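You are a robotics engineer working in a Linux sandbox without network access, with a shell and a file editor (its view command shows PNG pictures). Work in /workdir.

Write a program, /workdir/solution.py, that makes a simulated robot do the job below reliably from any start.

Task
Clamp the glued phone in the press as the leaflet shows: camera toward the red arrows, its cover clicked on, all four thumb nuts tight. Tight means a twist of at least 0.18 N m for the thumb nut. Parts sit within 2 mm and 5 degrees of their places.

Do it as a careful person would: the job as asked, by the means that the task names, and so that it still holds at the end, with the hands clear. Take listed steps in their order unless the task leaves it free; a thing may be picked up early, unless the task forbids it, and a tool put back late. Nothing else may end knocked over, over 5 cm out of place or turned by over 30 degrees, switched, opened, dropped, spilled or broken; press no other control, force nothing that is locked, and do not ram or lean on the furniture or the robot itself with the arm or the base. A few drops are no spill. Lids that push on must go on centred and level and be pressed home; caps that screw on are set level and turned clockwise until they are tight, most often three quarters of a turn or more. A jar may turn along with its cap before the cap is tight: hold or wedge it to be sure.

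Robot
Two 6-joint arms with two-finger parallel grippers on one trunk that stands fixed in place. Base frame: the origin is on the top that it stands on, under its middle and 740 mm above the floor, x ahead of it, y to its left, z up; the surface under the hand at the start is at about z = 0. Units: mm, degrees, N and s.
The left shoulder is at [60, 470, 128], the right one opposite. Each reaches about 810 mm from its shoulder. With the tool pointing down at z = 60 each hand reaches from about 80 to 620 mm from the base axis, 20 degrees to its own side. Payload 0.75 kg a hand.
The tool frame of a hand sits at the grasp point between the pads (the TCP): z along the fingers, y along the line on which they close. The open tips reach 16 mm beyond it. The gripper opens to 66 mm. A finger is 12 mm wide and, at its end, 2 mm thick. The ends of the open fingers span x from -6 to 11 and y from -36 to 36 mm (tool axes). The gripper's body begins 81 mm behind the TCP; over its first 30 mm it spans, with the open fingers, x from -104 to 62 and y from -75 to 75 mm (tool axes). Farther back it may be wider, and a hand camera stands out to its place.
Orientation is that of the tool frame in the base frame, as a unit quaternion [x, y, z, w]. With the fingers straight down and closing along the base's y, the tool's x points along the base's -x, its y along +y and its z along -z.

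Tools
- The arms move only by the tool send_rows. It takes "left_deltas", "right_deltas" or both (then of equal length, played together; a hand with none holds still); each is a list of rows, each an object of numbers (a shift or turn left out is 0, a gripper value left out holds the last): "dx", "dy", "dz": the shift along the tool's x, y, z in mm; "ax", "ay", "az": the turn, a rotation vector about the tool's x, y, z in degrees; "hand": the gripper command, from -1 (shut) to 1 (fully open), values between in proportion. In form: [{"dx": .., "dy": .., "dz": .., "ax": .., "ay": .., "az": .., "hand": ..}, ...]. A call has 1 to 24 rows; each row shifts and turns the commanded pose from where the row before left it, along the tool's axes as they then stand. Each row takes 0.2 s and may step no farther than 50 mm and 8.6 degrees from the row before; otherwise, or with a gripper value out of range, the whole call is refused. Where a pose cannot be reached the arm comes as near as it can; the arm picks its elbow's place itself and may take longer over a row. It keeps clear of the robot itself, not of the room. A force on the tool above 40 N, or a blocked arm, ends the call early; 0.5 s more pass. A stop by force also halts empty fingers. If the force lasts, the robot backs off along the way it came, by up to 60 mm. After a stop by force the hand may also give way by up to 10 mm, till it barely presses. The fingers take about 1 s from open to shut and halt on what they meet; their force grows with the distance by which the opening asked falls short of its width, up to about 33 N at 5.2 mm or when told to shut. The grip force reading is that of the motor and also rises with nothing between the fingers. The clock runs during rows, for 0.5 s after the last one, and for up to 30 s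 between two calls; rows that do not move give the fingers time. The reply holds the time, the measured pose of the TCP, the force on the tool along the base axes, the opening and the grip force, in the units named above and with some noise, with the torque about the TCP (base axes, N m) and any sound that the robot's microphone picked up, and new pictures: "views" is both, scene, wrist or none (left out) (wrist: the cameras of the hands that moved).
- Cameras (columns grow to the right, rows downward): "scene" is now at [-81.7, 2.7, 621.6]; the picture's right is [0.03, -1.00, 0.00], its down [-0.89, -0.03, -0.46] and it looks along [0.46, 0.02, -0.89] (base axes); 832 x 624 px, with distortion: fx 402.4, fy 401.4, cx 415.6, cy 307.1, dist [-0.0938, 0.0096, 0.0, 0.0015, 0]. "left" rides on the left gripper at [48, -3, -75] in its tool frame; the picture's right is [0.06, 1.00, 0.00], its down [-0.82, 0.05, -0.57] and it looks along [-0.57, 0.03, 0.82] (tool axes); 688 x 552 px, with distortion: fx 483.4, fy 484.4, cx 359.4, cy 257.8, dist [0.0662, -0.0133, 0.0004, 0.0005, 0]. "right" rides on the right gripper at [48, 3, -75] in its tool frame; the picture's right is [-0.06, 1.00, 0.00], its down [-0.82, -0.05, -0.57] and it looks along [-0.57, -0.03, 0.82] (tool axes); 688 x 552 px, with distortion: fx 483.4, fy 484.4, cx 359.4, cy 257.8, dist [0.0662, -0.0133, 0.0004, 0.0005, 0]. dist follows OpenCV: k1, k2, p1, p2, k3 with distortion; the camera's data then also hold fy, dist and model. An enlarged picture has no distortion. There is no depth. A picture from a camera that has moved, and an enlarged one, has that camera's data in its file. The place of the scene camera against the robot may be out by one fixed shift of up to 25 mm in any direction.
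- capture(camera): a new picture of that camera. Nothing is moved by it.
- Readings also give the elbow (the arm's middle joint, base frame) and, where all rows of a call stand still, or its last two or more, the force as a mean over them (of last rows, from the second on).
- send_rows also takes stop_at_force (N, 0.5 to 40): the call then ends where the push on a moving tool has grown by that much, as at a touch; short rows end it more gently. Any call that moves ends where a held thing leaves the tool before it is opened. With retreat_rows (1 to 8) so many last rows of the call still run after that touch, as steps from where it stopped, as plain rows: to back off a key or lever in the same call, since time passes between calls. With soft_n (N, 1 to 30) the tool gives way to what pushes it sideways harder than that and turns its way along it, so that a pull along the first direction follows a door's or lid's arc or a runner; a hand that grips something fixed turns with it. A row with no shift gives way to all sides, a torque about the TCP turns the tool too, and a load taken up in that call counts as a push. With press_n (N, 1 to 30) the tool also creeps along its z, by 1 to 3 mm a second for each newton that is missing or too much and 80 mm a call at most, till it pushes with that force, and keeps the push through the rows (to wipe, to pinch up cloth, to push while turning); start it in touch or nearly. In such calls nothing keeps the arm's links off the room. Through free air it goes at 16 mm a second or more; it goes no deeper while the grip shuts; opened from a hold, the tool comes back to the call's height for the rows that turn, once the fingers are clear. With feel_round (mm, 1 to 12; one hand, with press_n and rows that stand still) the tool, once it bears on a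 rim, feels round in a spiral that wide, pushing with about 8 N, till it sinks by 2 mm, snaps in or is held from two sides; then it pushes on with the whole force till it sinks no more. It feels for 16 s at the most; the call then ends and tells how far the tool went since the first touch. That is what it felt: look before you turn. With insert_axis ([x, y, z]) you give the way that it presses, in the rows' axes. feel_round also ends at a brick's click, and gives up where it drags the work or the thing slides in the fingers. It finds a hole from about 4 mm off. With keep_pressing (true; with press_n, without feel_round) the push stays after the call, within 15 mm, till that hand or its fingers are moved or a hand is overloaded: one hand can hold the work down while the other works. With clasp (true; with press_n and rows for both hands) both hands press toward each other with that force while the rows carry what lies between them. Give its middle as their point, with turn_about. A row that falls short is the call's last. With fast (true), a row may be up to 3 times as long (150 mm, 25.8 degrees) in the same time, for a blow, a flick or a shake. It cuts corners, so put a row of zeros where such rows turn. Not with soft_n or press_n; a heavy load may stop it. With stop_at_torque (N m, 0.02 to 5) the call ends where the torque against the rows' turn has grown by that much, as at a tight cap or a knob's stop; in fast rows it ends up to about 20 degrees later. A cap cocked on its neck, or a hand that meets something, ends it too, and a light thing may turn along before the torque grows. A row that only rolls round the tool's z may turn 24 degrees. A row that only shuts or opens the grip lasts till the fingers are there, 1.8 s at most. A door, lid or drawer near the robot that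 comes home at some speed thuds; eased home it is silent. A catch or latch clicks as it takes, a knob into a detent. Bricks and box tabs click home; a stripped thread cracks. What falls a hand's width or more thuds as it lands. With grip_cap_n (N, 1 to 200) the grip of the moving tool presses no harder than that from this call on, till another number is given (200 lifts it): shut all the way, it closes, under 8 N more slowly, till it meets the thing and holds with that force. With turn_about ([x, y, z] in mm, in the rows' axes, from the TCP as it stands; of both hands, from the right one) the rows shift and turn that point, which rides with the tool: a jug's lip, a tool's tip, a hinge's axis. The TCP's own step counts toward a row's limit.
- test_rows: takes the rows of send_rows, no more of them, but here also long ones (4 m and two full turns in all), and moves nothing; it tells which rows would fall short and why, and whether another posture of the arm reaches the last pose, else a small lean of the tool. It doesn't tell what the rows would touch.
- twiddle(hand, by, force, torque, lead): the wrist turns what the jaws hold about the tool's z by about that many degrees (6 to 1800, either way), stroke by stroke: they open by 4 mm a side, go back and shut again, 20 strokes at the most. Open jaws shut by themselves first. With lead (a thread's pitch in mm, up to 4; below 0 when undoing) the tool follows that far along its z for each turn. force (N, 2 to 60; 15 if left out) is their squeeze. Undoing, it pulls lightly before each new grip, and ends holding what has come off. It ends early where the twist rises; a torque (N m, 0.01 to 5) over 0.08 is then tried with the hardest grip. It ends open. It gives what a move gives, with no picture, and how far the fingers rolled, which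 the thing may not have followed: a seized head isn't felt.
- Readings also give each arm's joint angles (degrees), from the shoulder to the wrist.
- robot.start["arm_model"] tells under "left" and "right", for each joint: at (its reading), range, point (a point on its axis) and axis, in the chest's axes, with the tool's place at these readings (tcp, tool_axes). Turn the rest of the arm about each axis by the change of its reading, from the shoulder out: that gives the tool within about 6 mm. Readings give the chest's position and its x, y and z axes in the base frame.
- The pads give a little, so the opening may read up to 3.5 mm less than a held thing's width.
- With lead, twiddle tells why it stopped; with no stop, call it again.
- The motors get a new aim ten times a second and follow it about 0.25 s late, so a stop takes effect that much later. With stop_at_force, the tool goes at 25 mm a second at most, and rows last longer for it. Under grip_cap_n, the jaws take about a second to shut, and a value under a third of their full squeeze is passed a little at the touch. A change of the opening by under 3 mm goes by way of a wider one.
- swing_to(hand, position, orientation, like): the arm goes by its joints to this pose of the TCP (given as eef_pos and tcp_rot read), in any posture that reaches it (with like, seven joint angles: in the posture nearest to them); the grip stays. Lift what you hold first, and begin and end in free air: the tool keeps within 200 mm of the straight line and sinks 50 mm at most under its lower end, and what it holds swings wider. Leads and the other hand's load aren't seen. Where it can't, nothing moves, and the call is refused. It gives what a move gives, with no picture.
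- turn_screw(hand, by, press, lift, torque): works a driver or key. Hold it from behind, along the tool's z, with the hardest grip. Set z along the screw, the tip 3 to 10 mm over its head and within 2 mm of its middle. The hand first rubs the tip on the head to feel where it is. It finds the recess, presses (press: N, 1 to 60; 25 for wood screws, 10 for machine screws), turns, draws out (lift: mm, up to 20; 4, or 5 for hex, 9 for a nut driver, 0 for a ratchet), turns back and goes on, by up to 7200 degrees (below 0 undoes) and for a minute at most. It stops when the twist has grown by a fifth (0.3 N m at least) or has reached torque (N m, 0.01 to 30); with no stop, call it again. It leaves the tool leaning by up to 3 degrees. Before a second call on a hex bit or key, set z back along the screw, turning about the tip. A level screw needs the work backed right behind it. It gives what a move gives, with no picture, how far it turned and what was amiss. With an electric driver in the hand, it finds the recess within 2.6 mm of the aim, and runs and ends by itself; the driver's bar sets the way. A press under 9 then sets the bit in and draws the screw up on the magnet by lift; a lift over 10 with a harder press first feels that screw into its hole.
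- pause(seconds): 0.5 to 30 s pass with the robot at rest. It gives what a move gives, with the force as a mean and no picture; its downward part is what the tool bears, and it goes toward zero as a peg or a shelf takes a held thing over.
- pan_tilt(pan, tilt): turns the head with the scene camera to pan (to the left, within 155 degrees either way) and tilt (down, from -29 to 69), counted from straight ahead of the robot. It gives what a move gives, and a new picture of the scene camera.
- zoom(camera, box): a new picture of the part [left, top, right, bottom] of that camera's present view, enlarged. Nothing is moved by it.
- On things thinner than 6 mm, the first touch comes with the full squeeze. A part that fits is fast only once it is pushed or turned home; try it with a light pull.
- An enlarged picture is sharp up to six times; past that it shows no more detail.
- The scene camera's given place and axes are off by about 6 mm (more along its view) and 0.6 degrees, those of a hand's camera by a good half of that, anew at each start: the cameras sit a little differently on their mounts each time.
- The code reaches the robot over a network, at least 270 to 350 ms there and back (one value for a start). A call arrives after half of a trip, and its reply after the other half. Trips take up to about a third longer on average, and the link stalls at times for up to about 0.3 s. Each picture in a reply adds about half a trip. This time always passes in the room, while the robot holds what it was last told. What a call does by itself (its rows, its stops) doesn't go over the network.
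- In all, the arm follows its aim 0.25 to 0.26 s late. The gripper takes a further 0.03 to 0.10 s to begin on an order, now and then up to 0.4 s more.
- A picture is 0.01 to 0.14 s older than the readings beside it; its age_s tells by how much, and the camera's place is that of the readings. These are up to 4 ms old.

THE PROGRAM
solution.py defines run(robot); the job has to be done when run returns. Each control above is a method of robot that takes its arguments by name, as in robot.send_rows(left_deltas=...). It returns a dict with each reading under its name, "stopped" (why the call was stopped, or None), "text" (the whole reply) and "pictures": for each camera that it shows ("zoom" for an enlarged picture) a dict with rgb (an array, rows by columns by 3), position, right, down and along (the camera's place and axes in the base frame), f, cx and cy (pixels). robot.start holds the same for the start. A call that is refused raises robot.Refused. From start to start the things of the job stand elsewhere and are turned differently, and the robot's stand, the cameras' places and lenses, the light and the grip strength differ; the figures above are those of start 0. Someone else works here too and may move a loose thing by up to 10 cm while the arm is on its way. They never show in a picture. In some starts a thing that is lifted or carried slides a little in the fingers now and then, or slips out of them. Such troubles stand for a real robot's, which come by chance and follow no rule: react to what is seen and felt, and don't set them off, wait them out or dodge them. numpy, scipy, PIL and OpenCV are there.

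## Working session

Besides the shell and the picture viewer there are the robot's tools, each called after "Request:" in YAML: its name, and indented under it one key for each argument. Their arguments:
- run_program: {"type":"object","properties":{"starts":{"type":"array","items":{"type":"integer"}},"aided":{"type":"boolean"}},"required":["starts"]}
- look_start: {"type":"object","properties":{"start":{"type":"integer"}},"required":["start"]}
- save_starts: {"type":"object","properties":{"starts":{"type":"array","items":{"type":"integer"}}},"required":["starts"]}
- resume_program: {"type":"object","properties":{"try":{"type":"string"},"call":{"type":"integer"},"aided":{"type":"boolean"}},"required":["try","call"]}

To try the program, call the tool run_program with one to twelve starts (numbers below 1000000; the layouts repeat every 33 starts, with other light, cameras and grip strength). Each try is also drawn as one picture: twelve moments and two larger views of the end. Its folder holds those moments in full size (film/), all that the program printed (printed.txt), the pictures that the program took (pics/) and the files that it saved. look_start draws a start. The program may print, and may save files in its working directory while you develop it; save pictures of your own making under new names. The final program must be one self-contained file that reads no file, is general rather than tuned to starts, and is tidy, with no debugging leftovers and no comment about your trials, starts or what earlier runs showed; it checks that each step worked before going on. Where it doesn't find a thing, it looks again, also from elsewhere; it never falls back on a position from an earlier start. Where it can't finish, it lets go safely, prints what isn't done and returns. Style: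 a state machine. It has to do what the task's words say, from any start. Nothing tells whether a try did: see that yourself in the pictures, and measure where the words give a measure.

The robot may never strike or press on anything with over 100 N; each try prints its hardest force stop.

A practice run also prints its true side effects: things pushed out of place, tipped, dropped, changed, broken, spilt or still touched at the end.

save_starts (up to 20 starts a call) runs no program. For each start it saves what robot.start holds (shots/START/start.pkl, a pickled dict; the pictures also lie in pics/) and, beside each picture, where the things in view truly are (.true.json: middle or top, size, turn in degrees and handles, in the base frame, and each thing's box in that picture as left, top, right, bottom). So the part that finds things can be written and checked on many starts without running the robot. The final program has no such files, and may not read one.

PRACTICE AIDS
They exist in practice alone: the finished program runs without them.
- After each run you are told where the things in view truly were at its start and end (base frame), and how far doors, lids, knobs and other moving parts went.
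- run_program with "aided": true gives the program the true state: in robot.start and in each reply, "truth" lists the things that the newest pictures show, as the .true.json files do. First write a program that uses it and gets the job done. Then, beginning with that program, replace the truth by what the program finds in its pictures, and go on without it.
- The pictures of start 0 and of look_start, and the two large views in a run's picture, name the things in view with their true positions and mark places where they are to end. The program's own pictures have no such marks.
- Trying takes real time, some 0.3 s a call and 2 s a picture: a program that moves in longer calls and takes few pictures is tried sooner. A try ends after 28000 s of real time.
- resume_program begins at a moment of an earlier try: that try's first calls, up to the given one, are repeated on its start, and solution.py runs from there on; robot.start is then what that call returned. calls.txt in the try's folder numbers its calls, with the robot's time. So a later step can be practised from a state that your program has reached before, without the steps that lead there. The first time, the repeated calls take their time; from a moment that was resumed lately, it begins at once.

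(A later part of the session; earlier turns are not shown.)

```bash
cd /workdir && cat dev/src/70_job.py
```

```text
# ---------------------------------------------------------------------------
# The job
# ---------------------------------------------------------------------------

HOVER = 15.0
PATIENCE = 45
AIMING_OFFSETS = [(0, 0), (0, 0), (0, 1.3), (0, -1.3), (1.3, 0), (-1.3, 0)]
SEARCH_POINTS = [(440, 300), (420, 60), (240, 200), (90, 150), (180, 0),
                 (90, -150), (240, -260), (370, -170), (440, -300), (420, -60)]
FIRM_GRIP = 200
PITCH = 1.0
# A stroke on a nut: the hand's angles at its start and end, degrees a row, and the rise in twist that ends it.
STROKE, STROKE_PACE, RESISTANCE = (-160.0, 130.0), 13.2, 0.08
# Twists as the wrist reads them, with some 0.08 of its own friction on top of the nut's: the least that counts
# as tight, one that is ample, and the one at which the hand stops turning.
TIGHT, AMPLE, UTMOST = 0.3, 0.35, 0.42


def parking(arm):
    return shift(330, arm.sign * 310, 290) @ DOWN


class Job:
    """A state machine: each state is a method that does one step and returns the next state."""

    def __init__(self, robot):
        self.rig = Rig(robot)
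        self.bench = None
        self.steps = leaflet_steps()
        self.cover_seat, self.pad_seat = self.steps[2][0], self.steps[3][0]
        self.clicked, self.loose = False, list(self.steps[-1])
        self.move = self.held = self.flats = None
        self.setbacks = self.corrections = 0

    def run(self, state):
        """Go from state to state, and give up when too many of them have brought no progress."""
        least, stalled = np.inf, 0
        while state is not None:
            if len(self.left_to_do()) < least:
                least, stalled, self.setbacks = len(self.left_to_do()), 0, 0
            stalled += 1
            try:
                state = self.give_up() if stalled == PATIENCE else state()
            except (Setback, np.linalg.LinAlgError, cv2.error) as setback:
                print(f"Setback in {state.__name__}: {setback}.")
                self.setbacks += 1
                state = self.recover

    def left_to_do(self):
        seated = {} if self.bench is None else self.bench.seated
        left = [f"{seat.kind.name} not in place" for step in self.steps for seat in step if seat not in seated]
        return left + ["cover not clicked on"] * (not self.clicked) + ["nut not tight"] * len(self.loose)

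    def open_seats(self):
        """The empty seats of the first step that is not complete, from left to right."""
        for step in self.steps:
            seats = [seat for seat in step if seat not in self.bench.seated]
            if seats:
                return sorted(seats, key=lambda seat: -carry(self.bench.press, seat.pose[:3, 3])[1].round(-1))
        return []

    def choose(self, overview):
        """Plan the move of a part that this overview shows to the next open seat; tells whether there is one."""
        bench, seats = self.bench, self.open_seats()
        kind = seats[0].kind
        found = bench.candidates(kind, overview)
        found[:len(seats)] = sorted(found[:len(seats)], key=lambda pose: -pose[1, 3])
        found.sort(key=lambda pose: sum(np.linalg.norm((pose - failed)[:2, 3]) < 15 for failed in bench.failures) // 2)
        for rough in found + [bench.press @ seats[0].pose] * (not kind.round):
            pose = bench.examine(kind, rough, overview)
            if pose is not None and not (kind is NUT and bench.on_stud(pose)):
                self.move = plan(bench, pose, seats[0])
                if self.move is not None:
                    return True
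        return False

    # -- Moving about ---------------------------------------------------------

    def travel(self, arm, goal, **options):
        """Up, across and down to the goal, wide of the robot's post and of the arm's own shoulder."""
        if arm.adrift:
            arm.go(raised(arm.tool), pace=20)
            arm.take_bearings()
        ends = raised(arm.tool), raised(goal)
        line = np.linspace(ends[0][:2, 3], ends[1][:2, 3], 12)
        goals = [ends[0]] if ends[0][2, 3] > arm.tool[2, 3] + 5 else []
        for middle, too_near, wide in ((arm.shoulder[:2], 310, 335), (np.zeros(2), 170, 220)):
            distances = np.linalg.norm(line - middle, axis=1)
            nearest = distances.argmin()
            if distances[nearest] < too_near and 0 < nearest < 11:
                point = middle + (line[nearest] - middle) * wide / distances[nearest]
                goals.append(shift(*point, TRAVEL_HEIGHT + 20) @ DOWN)
        goals += [ends[1]] if ends[1][2, 3] > goal[2, 3] + 5 else []
        arm.go(*goals, goal, **options)

    def park(self, but=None):
        for arm in self.rig.arms:
            if arm is not but and (arm.adrift or np.linalg.norm(difference(parking(arm), arm.tool)[:3]) > 30):
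                self.travel(arm, parking(arm))

    def bear_off(self, arm):
        """Draw a hand that cannot go its way a little upward and toward its parking place."""
        toward = (parking(arm) - arm.tool)[:2, 3]
        arm.go(shift(*toward * 15 / max(15, np.linalg.norm(toward)), 15) @ arm.tool, pace=10, learn=False)

    # -- Working with a part --------------------------------------------------

    def grips(self):
        """Whether the fingers stand as far apart as the part is wide."""
        return -6 < self.move.arm.opening - self.move.kind.width < 1.5

    def sight_part(self):
        """Bring the open hand over the part; returns the pose in which its camera sees it."""
        move = self.move
        arm, kind = move.arm, move.kind
        self.park(but=arm)
        self.travel(arm, move.source @ move.grasp @ shift(z=-LOOK_BACK), opening=open_width(kind))
        free = 5 if tilt(move.source) else 0.5
        blockers = [arm.fingers] + self.bench.blockers(move.source)
        height = 0.25 if kind is NUT and free < 1 else 2 if kind.round else 5
        view = arm.look()
        pose, share = best_fit(view, kind.shape, move.source, [4, 4, height, free, free, 3], blockers, 8)
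        flipped = kind is NUT and right_way_round(view, kind, pose, blockers) is not pose
        if share < (0.55 if kind.round else 0.75) or flipped:
            raise Setback(f"the {kind.name} does not lie as it was seen")
        return pose

    def take_hold(self, pose):
        """Close the fingers on the part at this pose."""
        arm, kind = self.move.arm, self.move.kind
        pick = pose @ self.move.grasp
        over = pick @ shift(z=-(kind.height - kind.grip + 5))
        arm.go(over, pace=20)
        arm.settle(over, TIP, 1.2, 3, 4, 4)
        if tilt(pick) > 20:
            arm.go(pick, pace=6, learn=False)
        for _ in range(3):
            miss = arm.miss(pick, TIP)
            if miss[2] < -0.9 or np.hypot(*miss[:2]) > 1.2:
                arm.edge(pick, TIP, learn=False)
        arm.set_opening(0, grip_cap_n=FIRM_GRIP)
        if not self.grips():
            raise Setback(f"the fingers did not close on the {kind.name}")
        self.held = inverse(arm.tool) @ pose
        self.held[1, 3] = 0

    def let_go(self):
        arm = self.move.arm
        self.held = None
        arm.set_opening(max(open_width(self.move.kind), arm.opening))
        arm.go(arm.tool @ shift(z=-20), pace=10, learn=False)

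    def put_down(self):
        """Put the held part on the move's target, and let go."""
        arm, target = self.move.arm, self.move.target
        self.travel(arm, self.holding_at(target, HOVER + 5)[0])
        self.look_in_hand(arm.look())
        arm.go(self.holding_at(target, self.overhang(target) + 4)[0], pace=10)
        arm.go(self.holding_at(target, self.overhang(target) - 1)[0], pace=4, learn=False)
        self.let_go()

    def free_hand(self):
        """Put back what is still held, unless the press holds it too, or back away with open fingers."""
        move = self.move
        if self.held is not None and self.grips() and not move.captive:
            if move.seat is not None:
                move.target, move.seat = way_back(self.bench, move), None
            self.put_down()
        elif move is not None and move.arm.tool[2, 3] < TRAVEL_HEIGHT + 60:
            self.let_go()
        self.held = None

    def look_in_hand(self, view):
        """Measure how the part lies in the fingers, also if it has slid; tells whether it was made out."""
        arm, kind = self.move.arm, self.move.kind
        pose, view.pose = view.pose, arm.mount
        fingers = [(fingers_shape(arm.opening), np.eye(4))]
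        spread = [3, 0.7, 0.5, 0.2, 0.2, 0.2] if kind is NUT else [3, 0.7, 2, 1, 2, 1.5]
        held, share = best_fit(view, kind.shape, self.held, spread, fingers)
        for pitch in (0, 12, -12) if share < 0.8 else ():
            slid, its_share = best_fit(view, kind.shape, self.held @ turn(y=pitch), [8, 0.7, 6, 1, 8, 2], fingers, 12)
            if its_share > share + 0.12:
                held, share = slid, its_share
        view.pose = pose
        if share < (0.5 if kind.round else 0.7) or not self.grips():
            return False
        self.held = held
        return True

    def sight_press(self, view, blockers):
        """The press's pose as a hand's camera sees it."""
        spread = [0.5, 0.5, 0.2, 0.05, 0.05, 0.1]
        press, share = fit(view, PRESS, self.bench.press, spread, blockers + self.bench.contents(), slack=2)
        if share < 0.5:
            raise Setback("the hand's camera does not make out the press")
        return press

    def sight_seat(self):
        """The held part's pose when seated, from a picture that shows both it and the press."""
        arm, kind = self.move.arm, self.move.kind
        view = arm.look()
        if not self.look_in_hand(view):
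            raise Setback(f"the {kind.name} is not in the fingers as it should be")
        press = self.sight_press(view, [arm.fingers, (kind.shape, arm.tool @ self.held)])
        target = press @ inverse(self.bench.press) @ self.move.target
        return shift(*target[:3, 3]) @ turn(z=heading(arm.tool @ self.held)) if kind.round else target

    def look_closely(self):
        """Bring the hand's camera over the move's seat; returns the pose of the part that sits there."""
        move = self.move
        arm, seat = move.arm, move.seat
        self.park(but=arm)
        self.travel(arm, move.target @ move.grasp @ shift(z=-LOOK_BACK - seat.entry), opening=open_width(move.kind))
        overview = Overview(arm)
        press = self.sight_press(overview.view, [arm.fingers])
        if not self.bench.inspect(seat, overview, overview.view, press, [arm.fingers]):
            raise Setback(f"the {move.kind.name} does not sit in its place")
        return press @ self.bench.seated[seat]

    def holding_at(self, target, height):
        """The tool's pose that holds the part so high over the target, and the part's underside in the tool's frame."""
        return shift(z=height) @ target @ inverse(self.held), carry(self.held, [0, 0, -self.move.kind.top])

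    def overhang(self, target):
        """How far the fingertips reach below the held part when that is at the target."""
        lowest = carry(target, self.move.kind.corners)[:, 2].min()
        return max(0.0, lowest - carry(target @ inverse(self.held), TIP)[2])

    def aim(self):
        """Bring the held part to just above its seat; returns its pose when seated."""
        arm, kind, entry = self.move.arm, self.move.kind, self.move.seat.entry
        for _ in range(5):
            target = self.sight_seat()
            miss = difference(shift(z=entry + HOVER) @ target, arm.tool @ self.held)
            if np.hypot(*miss[:2]) < 3.2 and np.abs(miss[3:]).max() < 1.5:
                return target
            arm.go(self.holding_at(target, entry + HOVER)[0], pace=10)
        raise Setback(f"the {kind.name} does not come to rest over its place")

    def lower(self, target, height):
        """Lower the held part to this height over its seat, with a wiggle where it catches; tells if it got there."""
        arm = self.move.arm
        goal, bottom = self.holding_at(target, height - 1)
        for wiggle in (0, 0, 1.2, 2.2):
            arm.edge(goal, bottom, wiggle=wiggle, learn=False)
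            if arm.miss(goal, bottom)[2] > -2:
                return True
        return False

    def sits(self):
        """Whether the hand's camera shows the held part down in its seat."""
        arm, kind, seat = self.move.arm, self.move.kind, self.move.seat
        target = self.sight_seat()
        errors = carry(arm.tool @ self.held, kind.corners) - carry(target, kind.corners)
        proud = errors[:, 2].mean() if kind.round else errors[:, 2].max()
        return np.hypot(*errors.mean(0)[:2]) < seat.play and proud < seat.rest + seat.proud

    def straddle(self, nut, angle):
        """Turn the open hand to this angle and centre it on the nut, the tips below the nut but clear of the bar."""
        arm, axis = self.move.arm, TIP * UP
        arm.roll_to(angle, open_width(NUT))
        tips = np.r_[nut[:2], (nut[2] + self.move.target[2, 3]) / 2 - NUT.top - 3]
        goal = shift(*tips) @ turn(z=heading(arm.tool @ DOWN)) @ DOWN @ shift(*-axis)
        for _ in range(3):
            if not -8 < arm.miss(goal, axis)[2] < 2.5:
                arm.go(shift(z=5) @ goal, pace=15)
            arm.settle(goal, axis, 1.2, 10, 2.5, 5)
            if np.abs(arm.miss(goal, axis)[:3]).max() < 2.5:
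                return
        raise Setback("the hand does not come to rest at the nut")

    def wrench(self):
        """Grip the nut and turn it on by small steps while the grip holds; returns the greatest twist that lasted."""
        arm = self.move.arm
        arm.set_opening(0, grip_cap_n=FIRM_GRIP)
        start, twists = arm.tool, [0, 0]
        while len(twists) < 20 and max(twists) - 0.12 < twists[-1] < UTMOST:
            twist = arm.roll_to(arm.rolled + 2.5)
            if np.hypot(*arm.miss(start, TIP * UP)[:2]) > 1.5 or not self.grips():
                break
            twists.append(twist)
        return twists[-1] if twists[-1] >= UTMOST else np.convolve(twists, np.ones(3) / 3).max()

    def is_down(self, nut):
        return nut[2] < self.move.target[2, 3] + 2.5

    # -- States ---------------------------------------------------------------

    def calibrate(self):
        """Find the press, and make both arms and the scene camera agree on where it is."""
        rig = self.rig
        self.park()
        rig.aim_head((0, 12, -12)[self.setbacks % 3], 62)
        rough = fit(rig.scene, PRESS, find_press(rig.scene), [10, 10, 10, 1, 1, 5], search=8, slack=6)[0]
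        view = rig.look(carry(rough, box(-90, 90, -75, 75, 0, STUD_HEIGHT)))
        seen, share = fit(view, PRESS, rough, [10, 10, 10, 1, 1, 2], slack=3)
        if share < 0.6:
            raise Setback("the press is not to be seen")
        rig.white = rig.white * colour_cast(view, seen)
        calibration = Calibration(rig, shift(*seen[:2, 3], PLATE_TOP) @ turn(z=heading(seen)))
        for arm in rig.arms:
            calibration.calibrate(arm)
            self.park()
        rig.scene.pose = calibration.press @ inverse(seen) @ rig.scene.pose
        self.bench = Bench(rig, calibration.press)
        return self.survey

    def survey(self):
        """Look over the bench with the scene camera, and decide what comes next."""
        bench = self.bench
        self.park()
        view = bench.look_at_press(self.open_seats())
        if self.move is not None and self.setbacks:
            for seat in self.open_seats():
                bench.inspect(seat, bench.overview, view, bench.press)
        self.move = None
        if self.cover_seat in bench.seated and not self.clicked:
            return self.click
        astray = self.pad_seat in bench.seated and bench.strayed(self.pad_seat, view)
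        if astray and self.corrections < 6 and len(self.loose) == len(STUDS):
            return self.straighten
        if not self.open_seats():
            return self.run_down if self.loose else self.finish
        bench.survey()
        return self.fetch if self.setbacks % 3 < 2 and self.choose(bench.overview) else self.search

    def search(self):
        """Look for the next part with the hands' cameras: where it seems to lie, at the press, then all over."""
        bench, kind = self.bench, self.open_seats()[0].kind
        points = [pose[:3, 3] for pose in bench.candidates(kind, bench.overview)[:2] + [bench.press]]
        for point in points + [np.array([x, y, 0.0]) for x, y in SEARCH_POINTS]:
            viewpoints = (viewpoint for viewpoint in self.rig.viewpoints(point) if bench.has_room(viewpoint[1]))
            for arm, pose in islice(viewpoints, 1):
                self.park(but=arm)
                self.travel(arm, pose, opening=FULL_OPENING)
                if self.choose(Overview(arm)):
                    return self.fetch
        raise Setback(f"no {kind.name} that can be taken is to be seen")

    def fetch(self):
        """Take the part and lift it; plan anew if it leans otherwise than it seemed to, and that spoils the grasp."""
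        bench, move = self.bench, self.move
        pose = self.sight_part()
        if tilt(inverse(move.source) @ pose) > 6 and not Room(bench, move.kind, pose, True).allows(move):
            other = plan(bench, tidied(move.kind, pose), self.open_seats()[0])
            if other is None:
                raise Setback(f"there is no room to take the {move.kind.name}")
            self.move = other
            return self.fetch
        self.take_hold(pose)
        if move.kind is COVER:
            self.rig.sounds.clear()
        underside = carry(move.source, move.kind.corners * [1, 1, 0] - [0, 0, move.kind.top])
        if move.kind.riser and (underside[:, 2] - bench.ground[cells_of(underside)]).min() > move.kind.riser / 2:
            bench.risers.append(underside)
        move.arm.go(shift(z=15) @ move.arm.tool, pace=10)
        return self.set_down if move.seat is None else self.insert

    def set_down(self):
        """Put the part on a free spot, from where it is taken anew."""
        self.put_down()
        return self.survey

    def insert(self):
        """Lower the part into its seat; where it catches, lift it and try a little to one side."""
        move = self.move
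        arm, kind, seat = move.arm, move.kind, move.seat
        self.travel(arm, self.holding_at(move.target, seat.entry + HOVER)[0])
        for offset in AIMING_OFFSETS:
            target = shift(*offset) @ self.aim()
            arm.settle(*self.holding_at(target, seat.entry + 6), 0.7, 5 if kind.round else 0.35, 3, 5)
            if kind in (COVER, ORANGE_PAD):
                return self.lay_on
            move.captive = kind is NUT
            heights = sorted({max(seat.entry - 6, seat.rest), seat.rest}, reverse=True)
            if (all(self.lower(target, height) for height in heights) and kind.round) or self.sits():
                self.let_go()
                return self.check
            move.captive = False
            arm.go(shift(z=10) @ arm.tool, self.holding_at(target, seat.entry + HOVER)[0], pace=10, learn=False)
        raise Setback(f"the {kind.name} does not go into its place")

    def lay_on(self):
        """Lay the part on the phone, where no guide centres it; the cover drops in from just over the phone's rim."""
        target = self.sight_seat()
        height = self.overhang(target) + 1.7 if self.move.kind is COVER else 0.3
        self.move.arm.settle(*self.holding_at(target, height), 0.4, 0.25 if self.move.kind is COVER else 0.6, 2, 12)
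        self.let_go()
        return self.check

    def check(self):
        """See that the part that was let go sits in its seat: with the scene camera, or else from close by."""
        bench = self.bench
        self.park()
        view = bench.look_at_press(self.open_seats())
        if not bench.inspect(self.move.seat, bench.overview, view, bench.press):
            self.look_closely()
        bench.undisturbed = None
        return self.survey

    def click(self):
        """Press on the cover with shut fingers, in its middle and then toward its ends, till it snaps home."""
        arm = self.rig.nearest_arm(self.bench.press[:3, 3])
        for along, depth in ((0, 8), (40, 14), (-40, 14), (0, 25)):
            touch = self.bench.press @ shift(along, 0, 14) @ DOWN @ shift(*-TIP)
            self.travel(arm, shift(z=10) @ touch, opening=2)
            arm.edge(shift(z=-depth) @ touch, TIP, learn=False)
            arm.go(shift(z=20) @ touch, pace=10, learn=False)
            if any("snap" in sound or "click" in sound for sound in self.rig.sounds):
                self.clicked = True
                return self.survey
        del self.bench.seated[self.cover_seat]
        raise Setback("the cover does not click")

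    def straighten(self):
        """Slide the orange pad, which nothing holds sideways till the nuts are tight, back to its place."""
        self.corrections += 1
        move = self.move = move_in_place(self.bench, self.pad_seat)
        pose = self.sight_part()
        self.take_hold(pose)
        target = pose @ inverse(self.bench.seated[move.seat]) @ move.seat.pose
        move.arm.settle(*self.holding_at(target, 0), 0.4, 0.6, 3, 4)
        self.let_go()
        return self.survey

    def run_down(self):
        """Run the next of the nuts, which are taken crosswise, down its stud by long strokes, till it resists."""
        seat = self.loose[0]
        self.loose = self.loose[1:] + [seat]
        self.move = move_in_place(self.bench, seat)
        arm, nut = self.move.arm, self.look_closely()[:3, 3]
        for _ in range(12):
            self.straddle(nut, STROKE[0])
            arm.roll_to(STROKE[1], 0, STROKE_PACE, grip_cap_n=FIRM_GRIP, stop_at_torque=RESISTANCE)
            if arm.adrift:
                self.flats = arm.rolled
                self.let_go()
                return self.draw_up
            nut[2] = max(self.move.target[2, 3], nut[2] - PITCH * np.ptp(STROKE) / 360)
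        raise Setback("the nut does not come down")

    def draw_up(self):
        """Draw the nut up tight, with a fresh grip a little farther on wherever the fingers slip over its corners."""
        arm, nut = self.move.arm, self.look_closely()[:3, 3]
        if not self.is_down(nut):
            raise Setback("the nut resists above its ring")
        angle, twists = self.flats - 5, [0]
        while len(twists) <= 6 and max(twists) < AMPLE:
            self.straddle(nut, wrapped(angle, 180))
            twists.append(self.wrench())
            angle = arm.rolled + 10
        self.let_go()
        if max(twists) < TIGHT or not self.is_down(self.look_closely()[:3, 3]):
            raise Setback("the nut has not come tight")
        self.loose.remove(self.move.seat)
        return self.survey

    def recover(self):
        """Note the grasp that failed, get the hand free, and begin afresh with what is to be seen."""
        if self.move is not None:
            self.bench.failures.append((self.move.source if self.held is None else self.move.target) @ self.move.grasp)
        for arm in self.rig.arms:
            if arm.failed_moves > 1:
                self.bear_off(arm)
        self.free_hand()
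        return self.calibrate if self.bench is None else self.survey

    def give_up(self):
        """Let go safely and take the hands away."""
        for step in (self.free_hand, self.free_hand, self.park):
            try:
                step()
            except Setback as setback:
                print(f"Setback while giving up: {setback}.")
        return self.finish

    def finish(self):
        """Say how the job stands."""
        left = self.left_to_do()
        if self.bench is not None and self.pad_seat in self.bench.seated and self.bench.offset(self.pad_seat) > 2:
            left.append("orange pad out of place")
        print(f"Not done: {', '.join(left)}." if left else "Done: the phone is clamped and all four nuts are tight.")


def run(robot):
    job = Job(robot)
    job.run(job.calibrate)
```

```bash
cd /workdir && cp -r dev/src dev/src_029 && cat dev/src/55_bench.py
```

```text
# ---------------------------------------------------------------------------
# The bench: what lies where, as the scene camera sees it
# ---------------------------------------------------------------------------

CELL = 2.0
MAP_CORNER = np.array([-120.0, -620.0])
MAP_CELLS = (390, 620)
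MAP_POINTS = np.moveaxis(np.indices(MAP_CELLS), 0, -1) * CELL + MAP_CORNER
SURVEY_HEIGHT = 10.0
CLUTTER_HEIGHT = 28.0
WORKSPACE = (MAP_POINTS[..., 0] > -20) & (np.abs(MAP_POINTS[..., 1]) < 500)
GLARE = 245


def cells_of(points):
    cells = np.round((np.asarray(points)[..., :2] - MAP_CORNER) / CELL).astype(int)
    cells = np.clip(cells, 0, np.array(MAP_CELLS) - 1)
    return cells[..., 0], cells[..., 1]


def widened(image, by):
    size = 2 * int(round(by / CELL)) + 1
    return cv2.dilate(image, cv2.getStructuringElement(cv2.MORPH_ELLIPSE, (size, size)))


def despeckled(mask):
    return cv2.morphologyEx(mask.astype(np.uint8), cv2.MORPH_OPEN, np.ones((3, 3)))


def footprint(points, margin=0):
    """The cells of the map that lie under these points' hull."""
    mask = np.zeros(MAP_CELLS, np.uint8)
    corners = np.round((np.asarray(points)[:, 1::-1] - MAP_CORNER[::-1]) / CELL * 16).astype(np.int32)
    cv2.fillConvexPoly(mask, cv2.convexHull(corners), 1, shift=4)
    return widened(mask, margin) > 0


def top_view(view, height):
    """The picture as a map of the level at this height; black where it shows nothing."""
    pixels = view.pixels(np.dstack([MAP_POINTS, np.full(MAP_CELLS, float(height))]))
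    return view.sample(pixels) * view.inside(pixels)[..., None]


def shadow(eye, points, margin):
    """The cells that these points' hull covers in a survey from this eye."""
    return footprint(eye + (points - eye) * ((SURVEY_HEIGHT - eye[2]) / (points[:, 2:] - eye[2])), margin)


def hsv_of(rgb):
    return np.moveaxis(cv2.cvtColor(np.atleast_3d(rgb).reshape(-1, 1, 3), cv2.COLOR_RGB2HSV).reshape(rgb.shape), -1, 0)


class Overview:
    """A picture of a camera as a map of colours. The table's own brightness tells pale from dark."""

    def __init__(self, camera):
        self.camera, self.view = camera, camera.look()
        self.eye = self.view.eye
        self.rgb = cv2.GaussianBlur(top_view(self.view, SURVEY_HEIGHT), (0, 0), 0.6)
        self.hsv = hue, saturation, value = hsv_of(self.rgb)
        self.table = (np.abs(hue - 156) < 14) & (saturation > 0.22) & (saturation < 0.56)
        self.brightness = np.median(value[self.table]) if self.table.any() else 100.0

    def like(self, kind, hsv=None):
        """Where the map, or these other colours of the same camera, are of this kind's colour. Brass may glare."""
        hue, saturation, value = self.hsv if hsv is None else hsv
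        own, play, least, most = kind.colour
        alike = (np.abs(wrapped(hue - own)) <= play) & (saturation >= least) & (saturation <= most)
        glaring = (value > GLARE) & (saturation < least) & (kind is NUT)
        return alike & (value > (0.85 if kind.pale else 0.3) * self.brightness) | glaring

    def coloured(self, view, kind, pose, blockers=()):
        """Whether a picture of this camera shows a part's own colour where it should."""
        face = kind.corners * ([0.987, 0.973, 0] if kind is PHONE else [0.8, 0.8, 0]) + [0, 0, kind.top]
        spots = carry(pose, face * [0.6, 0.6, 0] if kind.round and tilt(pose) > 60 else face)
        seen = ~hidden(view, spots, blockers, 0)
        return self.like(kind, hsv_of(view.colours_at(spots)))[seen].sum() >= 0.4 * seen.sum()


def stencil(outline, yaw, radius, hole=None):
    """A filter that gives a map's mean within this outline, less its hole, turned by yaw."""
    half, fine = int(radius / CELL) + 1, 4
    image = np.zeros(((2 * half + 1) * fine,) * 2, np.float32)
    for points, value in [(part, 1) for part in outline] + ([] if hole is None else [(hole, 0)]):
        cells = (carry(turn(z=yaw), points)[:, 1::-1] / CELL + half + 0.5) * fine - 0.5
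        cv2.fillConvexPoly(image, cv2.convexHull(cells.round().astype(np.int32)), value)
    image = cv2.resize(image, (2 * half + 1,) * 2, interpolation=cv2.INTER_AREA)
    return image / image.sum()


def find_press(view):
    """The press's rough pose in a scene picture: a pale plate on a dark mat, its red marks ahead."""
    top = top_view(view, PLATE_TOP)
    pale = np.log(top.min(-1) + 20)
    pale = np.minimum(pale, np.percentile(pale, 90))
    red = np.clip(top @ RED / (top.max(-1) + 20), 0, 0.4).astype(np.float32)
    plate, marks = PRESS[0].points, [body.points for body in PRESS if body.tint is RED]
    best, pose = -np.inf, None
    for yaw in range(0, 360, 10):
        inner, outer = stencil([plate], yaw, 124), stencil([box(-93, 93, -79, 79, 0, 0)], yaw, 124, plate)
        score = cv2.filter2D(pale, -1, inner - outer) + 2 * cv2.filter2D(red, -1, stencil(marks, yaw, 124) - inner)
        if score.max() > best:
            best = score.max()
            pose = shift(*MAP_POINTS[np.unravel_index(np.argmax(score), MAP_CELLS)], PLATE_TOP) @ turn(z=yaw)
    return pose


def levelled(pose):
    return shift(*pose[:3, 3]) @ turn(z=heading(pose))


def attitudes(kind, yaw, uneven):
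    """The ways in which a part may lie, the likeliest first: how it is turned and how high it is raised."""
    ways = [(turn(z=yaw), raised) for raised in sorted({kind.riser, 0}, reverse=True)]
    if kind.round:
        for slope, count in [(22, 6), (45, 6)] * uneven + [(90, 9)]:
            ways += [(turn(z=bearing) @ turn(y=slope), 0)
                     for bearing in np.arange(count) * (180 if slope == 90 else 360) / count]
    elif uneven:
        slopes = (10, 0), (0, 6), (25, 0), (0, 16), (42, 0), (0, 28), (15, 10), (15, -10)
        ways += [(turn(z=yaw) @ turn(sense * x, sense * y), 0) for x, y in slopes for sense in (1, -1)]
    return ways


def right_way_round(view, kind, pose, blockers):
    """The pose, or its twin of the same outline, whichever shows the part's token or the nut's hub and hole."""
    if kind is NUT:
        ways, spread = (pose, pose @ shift(z=HUB[1]) @ turn(y=180)), [0.2, 0.2, 0.2, 0, 0, 0]
        own, other = (fit(view, kind.details, way, spread, [(kind.shape[:1], way), *blockers], slack=0.5)[1]
                      for way in ways)
        return ways[other > own + 0.15]
    return pose @ turn(z=180) if kind.token and token_contrast(view, kind, pose) < 0 else pose


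def token_spots(kind, pose):
    """Points on a part's token, and on the same place at its other end."""
    return [carry(pose @ turn(z=yaw), circle(2.5, 0) + kind.token[0]) for yaw in (0, 180)]


def token_contrast(view, kind, pose):
    own, other = (view.colours_at(spots).mean() for spots in token_spots(kind, pose))
    return kind.token[1] * (own - other) / (own + other + 1)


def face_down(view, kind, pose, blockers):
    """Whether both ends of a part are in plain view, and neither shows its token."""
    if kind.token is None or hidden(view, np.vstack(token_spots(kind, pose)), blockers, 0).any():
        return False
    return abs(token_contrast(view, kind, pose)) < 0.15


def tidied(kind, pose):
    """The pose, with the top up unless that matters, and set level if it nearly is; a round part's x runs downhill."""
    if pose[2, 2] < 0 and kind is not NUT and not kind.token:
        pose = pose @ turn(y=180)
    slope = np.degrees(np.arccos(np.clip(pose[2, 2], -1, 1)))
    if tilt(pose) < (2.5 if kind.round else 0.8):
        return levelled(pose) @ turn(y=180 * (slope > 90))
    if kind.round:
        return shift(*pose[:3, 3]) @ turn(z=np.degrees(np.arctan2(pose[1, 2], pose[0, 2]))) @ turn(y=slope)
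    return pose


class Bench:
    """The press with what is seated in it, the loose parts, and the heights of all that a hand could meet."""

    def __init__(self, rig, press):
        self.rig, self.press = rig, press
        self.seated, self.risers, self.failures = {}, [], []
        self.undisturbed = None
        guess = press @ shift(24, 0, MAT_TOP - PLATE_TOP)
        self.mat = fit(rig.look(), MAT, guess, [20, 20, 0, 0, 0, 2], search=40, slack=5)[0]
        self.survey()

    def contents(self, press=None):
        """The seated parts, as (shape, pose)."""
        press = self.press if press is None else press
        return [(seat.kind.shape, press @ pose) for seat, pose in self.seated.items()]

    def blockers(self, pose):
        """What else could hide a part at this pose."""
        others = [(shape, place) for shape, place in self.contents() if np.linalg.norm((place - pose)[:3, 3]) > 1]
        return [(PRESS, self.press)] + others if np.linalg.norm((pose - self.press)[:2, 3]) < 200 else []

    def on_stud(self, pose):
        return np.linalg.norm(carry(inverse(self.press), pose[:3, 3])[:2] - STUDS, axis=1).min() < 4

    def survey(self):
        """Map the ground, what is fixed on it and the clutter, from a new picture of the scene camera."""
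        self.overview = overview = Overview(self.rig)
        if self.undisturbed is None:
            self.undisturbed = overview.rgb
        _, saturation, value = overview.hsv
        on_mat = footprint(carry(self.mat, MAT[0].points))
        mat = widened(on_mat.astype(np.uint8), 8) & (saturation < 0.42) & (value < 0.9 * overview.brightness)
        self.clutter = despeckled(~overview.table & (mat == 0)) > 0
        self.plain = ~self.clutter

        self.ground = np.where(on_mat, MAT_TOP, 0).astype(np.float32)
        small = [carry(self.mat, peg) for peg in PEGS] + self.risers
        for shape, pose in [(PRESS, self.press)] + self.contents():
            for body in shape:
                points = carry(pose, body.points)
                self.clutter &= ~shadow(overview.eye, points, 6)
                if body.planes is not None and (body is PRESS[0] or shape is not PRESS):
                    self.ground = np.maximum(self.ground, footprint(points) * np.float32(points[:, 2].max()))
                elif body.planes is not None:
                    small.append(points)
        self.fixed = self.ground
        for points in small:
            self.fixed = np.maximum(self.fixed, footprint(points, 2) * np.float32(points[:, 2].max()))
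        self.paper, foot = self.find_leaflet()
        self.tall = self.furniture(foot)
        self.clutter &= self.tall == 0

    def find_leaflet(self):
        """The cells that the leaflet covers in the survey, and the ends of its foot (None if it is not seen)."""
        beyond = carry(inverse(self.mat), np.dstack([MAP_POINTS, np.zeros(MAP_CELLS)]))[..., 0] > 150
        pale, paper = despeckled(self.overview.like(COVER) & beyond), np.zeros(MAP_CELLS, np.uint8)
        cv2.fillPoly(paper, cv2.findContours(pale, cv2.RETR_EXTERNAL, cv2.CHAIN_APPROX_NONE)[0], 1)
        paper = cv2.morphologyEx(paper, cv2.MORPH_OPEN, np.ones((15, 15)))
        blobs = [cv2.convexHull(blob) for blob in cv2.findContours(paper, cv2.RETR_EXTERNAL, cv2.CHAIN_APPROX_NONE)[0]]
        blobs = [blob for blob in blobs if cv2.contourArea(blob) * CELL ** 2 > 20000]
        if not blobs:
            return np.zeros(MAP_CELLS, bool), None
        corners = cv2.approxPolyDP(max(blobs, key=cv2.contourArea), 3, True)[:, 0, ::-1] * CELL + MAP_CORNER
        sides = zip(corners, np.roll(corners, 1, 0))
        foot = min(sides, key=lambda side: side[0][0] + side[1][0] - abs(side[0][1] - side[1][1]))
        return footprint(corners, 2), sorted(foot, key=lambda end: end[1])

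    def furniture(self, foot):
        """The heights of the robot's post and feet, and of the leaflet that stands on this foot."""
        posts = [((0, 0), 55, 45), ((0, 0), 36, 700)]
        posts += [(arm.shoulder[:2], *size) for arm in self.rig.arms for size in ((112, 22), (72, 170))]
        tall = np.max([(np.linalg.norm(MAP_POINTS - middle, axis=-1) < radius) * height
                       for middle, radius, height in posts], 0)
        if foot is not None:
            width = np.linalg.norm(foot[1] - foot[0])
            x, y = (foot[1] - foot[0]) / width
            behind, aside = np.moveaxis((MAP_POINTS - foot[0]) @ [[y, x], [-x, y]], -1, 0)
            under = (behind > -2) & (aside > -8) & (aside < width + 6)
            tall = np.maximum(tall, under * (5 + np.maximum(behind, 0) / np.tan(np.radians(LEAFLET_LEAN))))
        return tall.astype(np.float32)

    def has_room(self, tool):
        """Whether the open hand at this pose keeps well away from the furniture."""
        points = carry(tool, np.vstack([HAND, finger_points(FULL_OPENING)]))
        return (points[:, 2] > widened(self.tall, 20)[cells_of(points)]).all()

    def obstacles(self, without=None):
        """The heights of all low things, but for the one whose corners are given."""
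        clutter = self.clutter if without is None else self.clutter & ~shadow(self.overview.eye, without, 6)
        return np.maximum(np.maximum(self.fixed, self.tall), clutter * (self.ground + CLUTTER_HEIGHT))

    def likeness(self, kind, overview):
        """A map of where a part of this kind may lie: its colour, but for the press's own and the seated parts'."""
        alike, change = overview.like(kind) & (self.tall == 0) & WORKSPACE, 0
        if overview is self.overview:
            alike, change = alike & ~self.paper, np.abs(overview.rgb - self.undisturbed).max(-1)
        doubles = [body.points for body in PRESS if kind.pale or kind is NUT or (kind is RING and body.tint is RED)]
        for points in doubles:
            alike &= ~shadow(overview.eye, carry(self.press, points), 3) | (change > 0.12 * overview.brightness)
        for seat, pose in self.seated.items():
            if seat.kind is kind:
                alike &= ~shadow(overview.eye, carry(self.press @ pose, kind.corners), 3)
        return alike.astype(np.float32)

    def candidates(self, kind, overview):
        """Rough poses of what looks like a loose part of this kind, the likeliest first."""
        def grown(by):
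            length, width = kind.length + 2 * by, kind.width + 2 * by
            return circle(width / 2, 0) if kind.round else oblong(length, width, 1, 0)

        alike, radius = self.likeness(kind, overview), np.hypot(kind.length, kind.width) / 2 + 20
        yaws = [0] if kind.round else range(0, 180, 6)
        scores = []
        for yaw in yaws:
            if kind is PHONE:
                inner, outer = stencil([grown(1)], yaw, radius, grown(-4)), stencil([grown(-7)], yaw, radius)
            else:
                inner, outer = stencil([grown(0)], yaw, radius), stencil([grown(14)], yaw, radius, grown(8))
            scores.append(cv2.filter2D(alike, -1, inner - outer))
        score, found = np.max(scores, 0), []
        while score.max() > 0.22 and len(found) < 8:
            cell = np.unravel_index(np.argmax(score), MAP_CELLS)
            pose = shift(*MAP_POINTS[cell], SURVEY_HEIGHT) @ turn(z=yaws[np.argmax([each[cell] for each in scores])])
            score[footprint(carry(pose, grown(0.3 * kind.width + 5)))] = 0
            sight = pose[:3, 3] - overview.eye
            line = overview.eye + sight * (np.arange(90.0, -1, -1)[:, None] - overview.eye[2]) / sight[2]
            pose[:3, 3] = line[np.argmax(line[:, 2] <= self.ground[cells_of(line)] + kind.top)]
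            found.append(pose)
        return found

    def resting(self, kind, pose, eye, raised=0):
        """The pose, slid along the line of sight till the part rests on the ground."""
        sight = pose[:3, 3] - eye
        for _ in range(2):
            points = carry(pose, np.vstack([kind.corners * [share, share, 1] for share in (1, 0.7, 0.4)]))
            floors = self.ground[cells_of(points)]
            lowest = np.argmin(points[:, 2])
            floor = floors[lowest] if 3 < tilt(pose) < 80 else np.percentile(floors, 60)
            pose = shift(*((floor + raised - points[lowest, 2]) * sight / sight[2])) @ pose
        return pose

    def examine(self, kind, rough, overview):
        """The exact pose of a loose part near this rough one, from an enlarged picture; None if it is none."""
        half = np.array([kind.length, kind.width]) / 2 + (22 if kind.round else 12)
        view = overview.camera.look(carry(rough, box(-half[0], half[0], -half[1], half[1], -10, 20)))
        blockers, corners = self.blockers(rough), carry(rough, kind.corners)
        uneven = bool(np.ptp(self.obstacles(corners)[footprint(corners, 6)]) > 1)
        best, best_share = None, 0.58
        for attitude, raised in attitudes(kind, heading(rough), uneven):
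            pose = shift(*rough[:3, 3]) @ attitude
            if pose[:3, 2] @ (view.eye - pose[:3, 3]) < 0:
                pose = pose @ turn(y=180)
            propped = tilt(pose) > 1 or (uneven and not raised)
            turns = [8 * propped, 8 * propped, 8]
            pose = self.resting(kind, pose, view.eye, raised)
            pose = fit(view, kind.shape, pose, [8, 8, 0, *turns], blockers, 9, 3)[0]
            pose = self.resting(kind, right_way_round(view, kind, pose, blockers), view.eye, raised)
            spread = [4, 4, 5] if propped and not kind.round else [2, 2, 0.5]
            pose, share = fit(view, kind.shape, pose, spread + turns, blockers, slack=1.2)
            share -= 0.002 * tilt(pose)
            if share > best_share + (0.02 if best is None else 0.06) and overview.coloured(view, kind, pose):
                best, best_share = pose, share
            if best_share > 0.8 and not raised:
                break
        if best is None:
            return None
        if face_down(view, kind, best, blockers):
            best = best @ turn(y=180)
        return tidied(kind, max(best, self.resting(kind, best, view.eye), key=lambda pose: pose[2, 3]))

    def look_at_press(self, seats):
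        """An enlarged picture of the press, by which its pose is kept up to date. These seats may be taken too."""
        for border, search, turns in ((4, 0, []), (40, 35, range(-12, 13, 4)), (110, 105, range(-24, 25, 6))):
            view = self.rig.look(carry(self.press, box(-79 - border, 79 + border, -65 - border, 65 + border, 0, 60)))
            press = self.press
            if search:
                whole = PRESS + [body.moved(pose) for seat, pose in self.seated.items() for body in seat.kind.shape]
                fits = [fit(view, whole, press @ turn(z=yaw), [30, 30, 0, 0, 0, 4], (), search, 4) for yaw in turns]
                press = max(fits, key=lambda result: result[1])[0]
                view = self.rig.look(carry(press, box(-83, 83, -69, 69, 0, 60)))
            blockers = self.contents(press) + [(seat.kind.shape, press @ seat.pose) for seat in seats]
            press, share = best_fit(view, PRESS, press, [3, 3, 0, 0, 0, 1], blockers, 4)
            if share > 0.5:
                self.press = press
                return view
        raise Setback("the press is not to be seen")

    def locate(self, seat, overview, view, press, blockers=(), search=4):
        """The pose, in the press's frame, of the part at this seat; None if it is not made out.

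        The picture shows the press at the given pose. A nut may stand anywhere along its thread.
        """
        kind = seat.kind
        others = [(other.kind.shape, press @ pose) for other, pose in self.seated.items() if other is not seat]
        guess, spread = press @ seat.pose, [2, 2, 0, 0, 0, 2]
        shape, least = (SEATED_PAD, 0.7) if kind is ORANGE_PAD else (kind.shape, 0.6 if kind.round else 0.75)
        if kind is NUT:
            guess, spread = shift(z=seat.rest / 2) @ guess, [0.3, 0.3, 4, 0, 0, 0]
        pose, share = best_fit(view, shape, guess, spread, [*blockers, (PRESS, press), *others], search)
        if share > least and overview.coloured(view, kind, pose, others):
            return inverse(press) @ pose
        return None

    def inspect(self, seat, overview, view, press, blockers=()):
        """Note, and tell, whether the seat holds its part."""
        self.seated.pop(seat, None)
        pose = self.locate(seat, overview, view, press, blockers)
        if pose is not None:
            miss = np.abs(difference(pose, seat.pose))
            if np.hypot(*miss[:2]) < min(1.7, seat.play + 0.2) and miss[2] < 10 and (seat.kind.round or miss[5] < 3):
                self.seated[seat] = pose
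        return seat in self.seated

    def strayed(self, seat, view):
        """Measure a seated part anew in a picture of the scene camera; tells whether it has left its place."""
        pose = self.locate(seat, self.overview, view, self.press, search=10)
        if pose is None:
            return False
        self.seated[seat] = pose
        return self.offset(seat) > seat.play + 0.3 or abs(heading(inverse(seat.pose) @ pose)) > 3

    def offset(self, seat):
        return np.linalg.norm((self.seated[seat] - seat.pose)[:2, 3])
```

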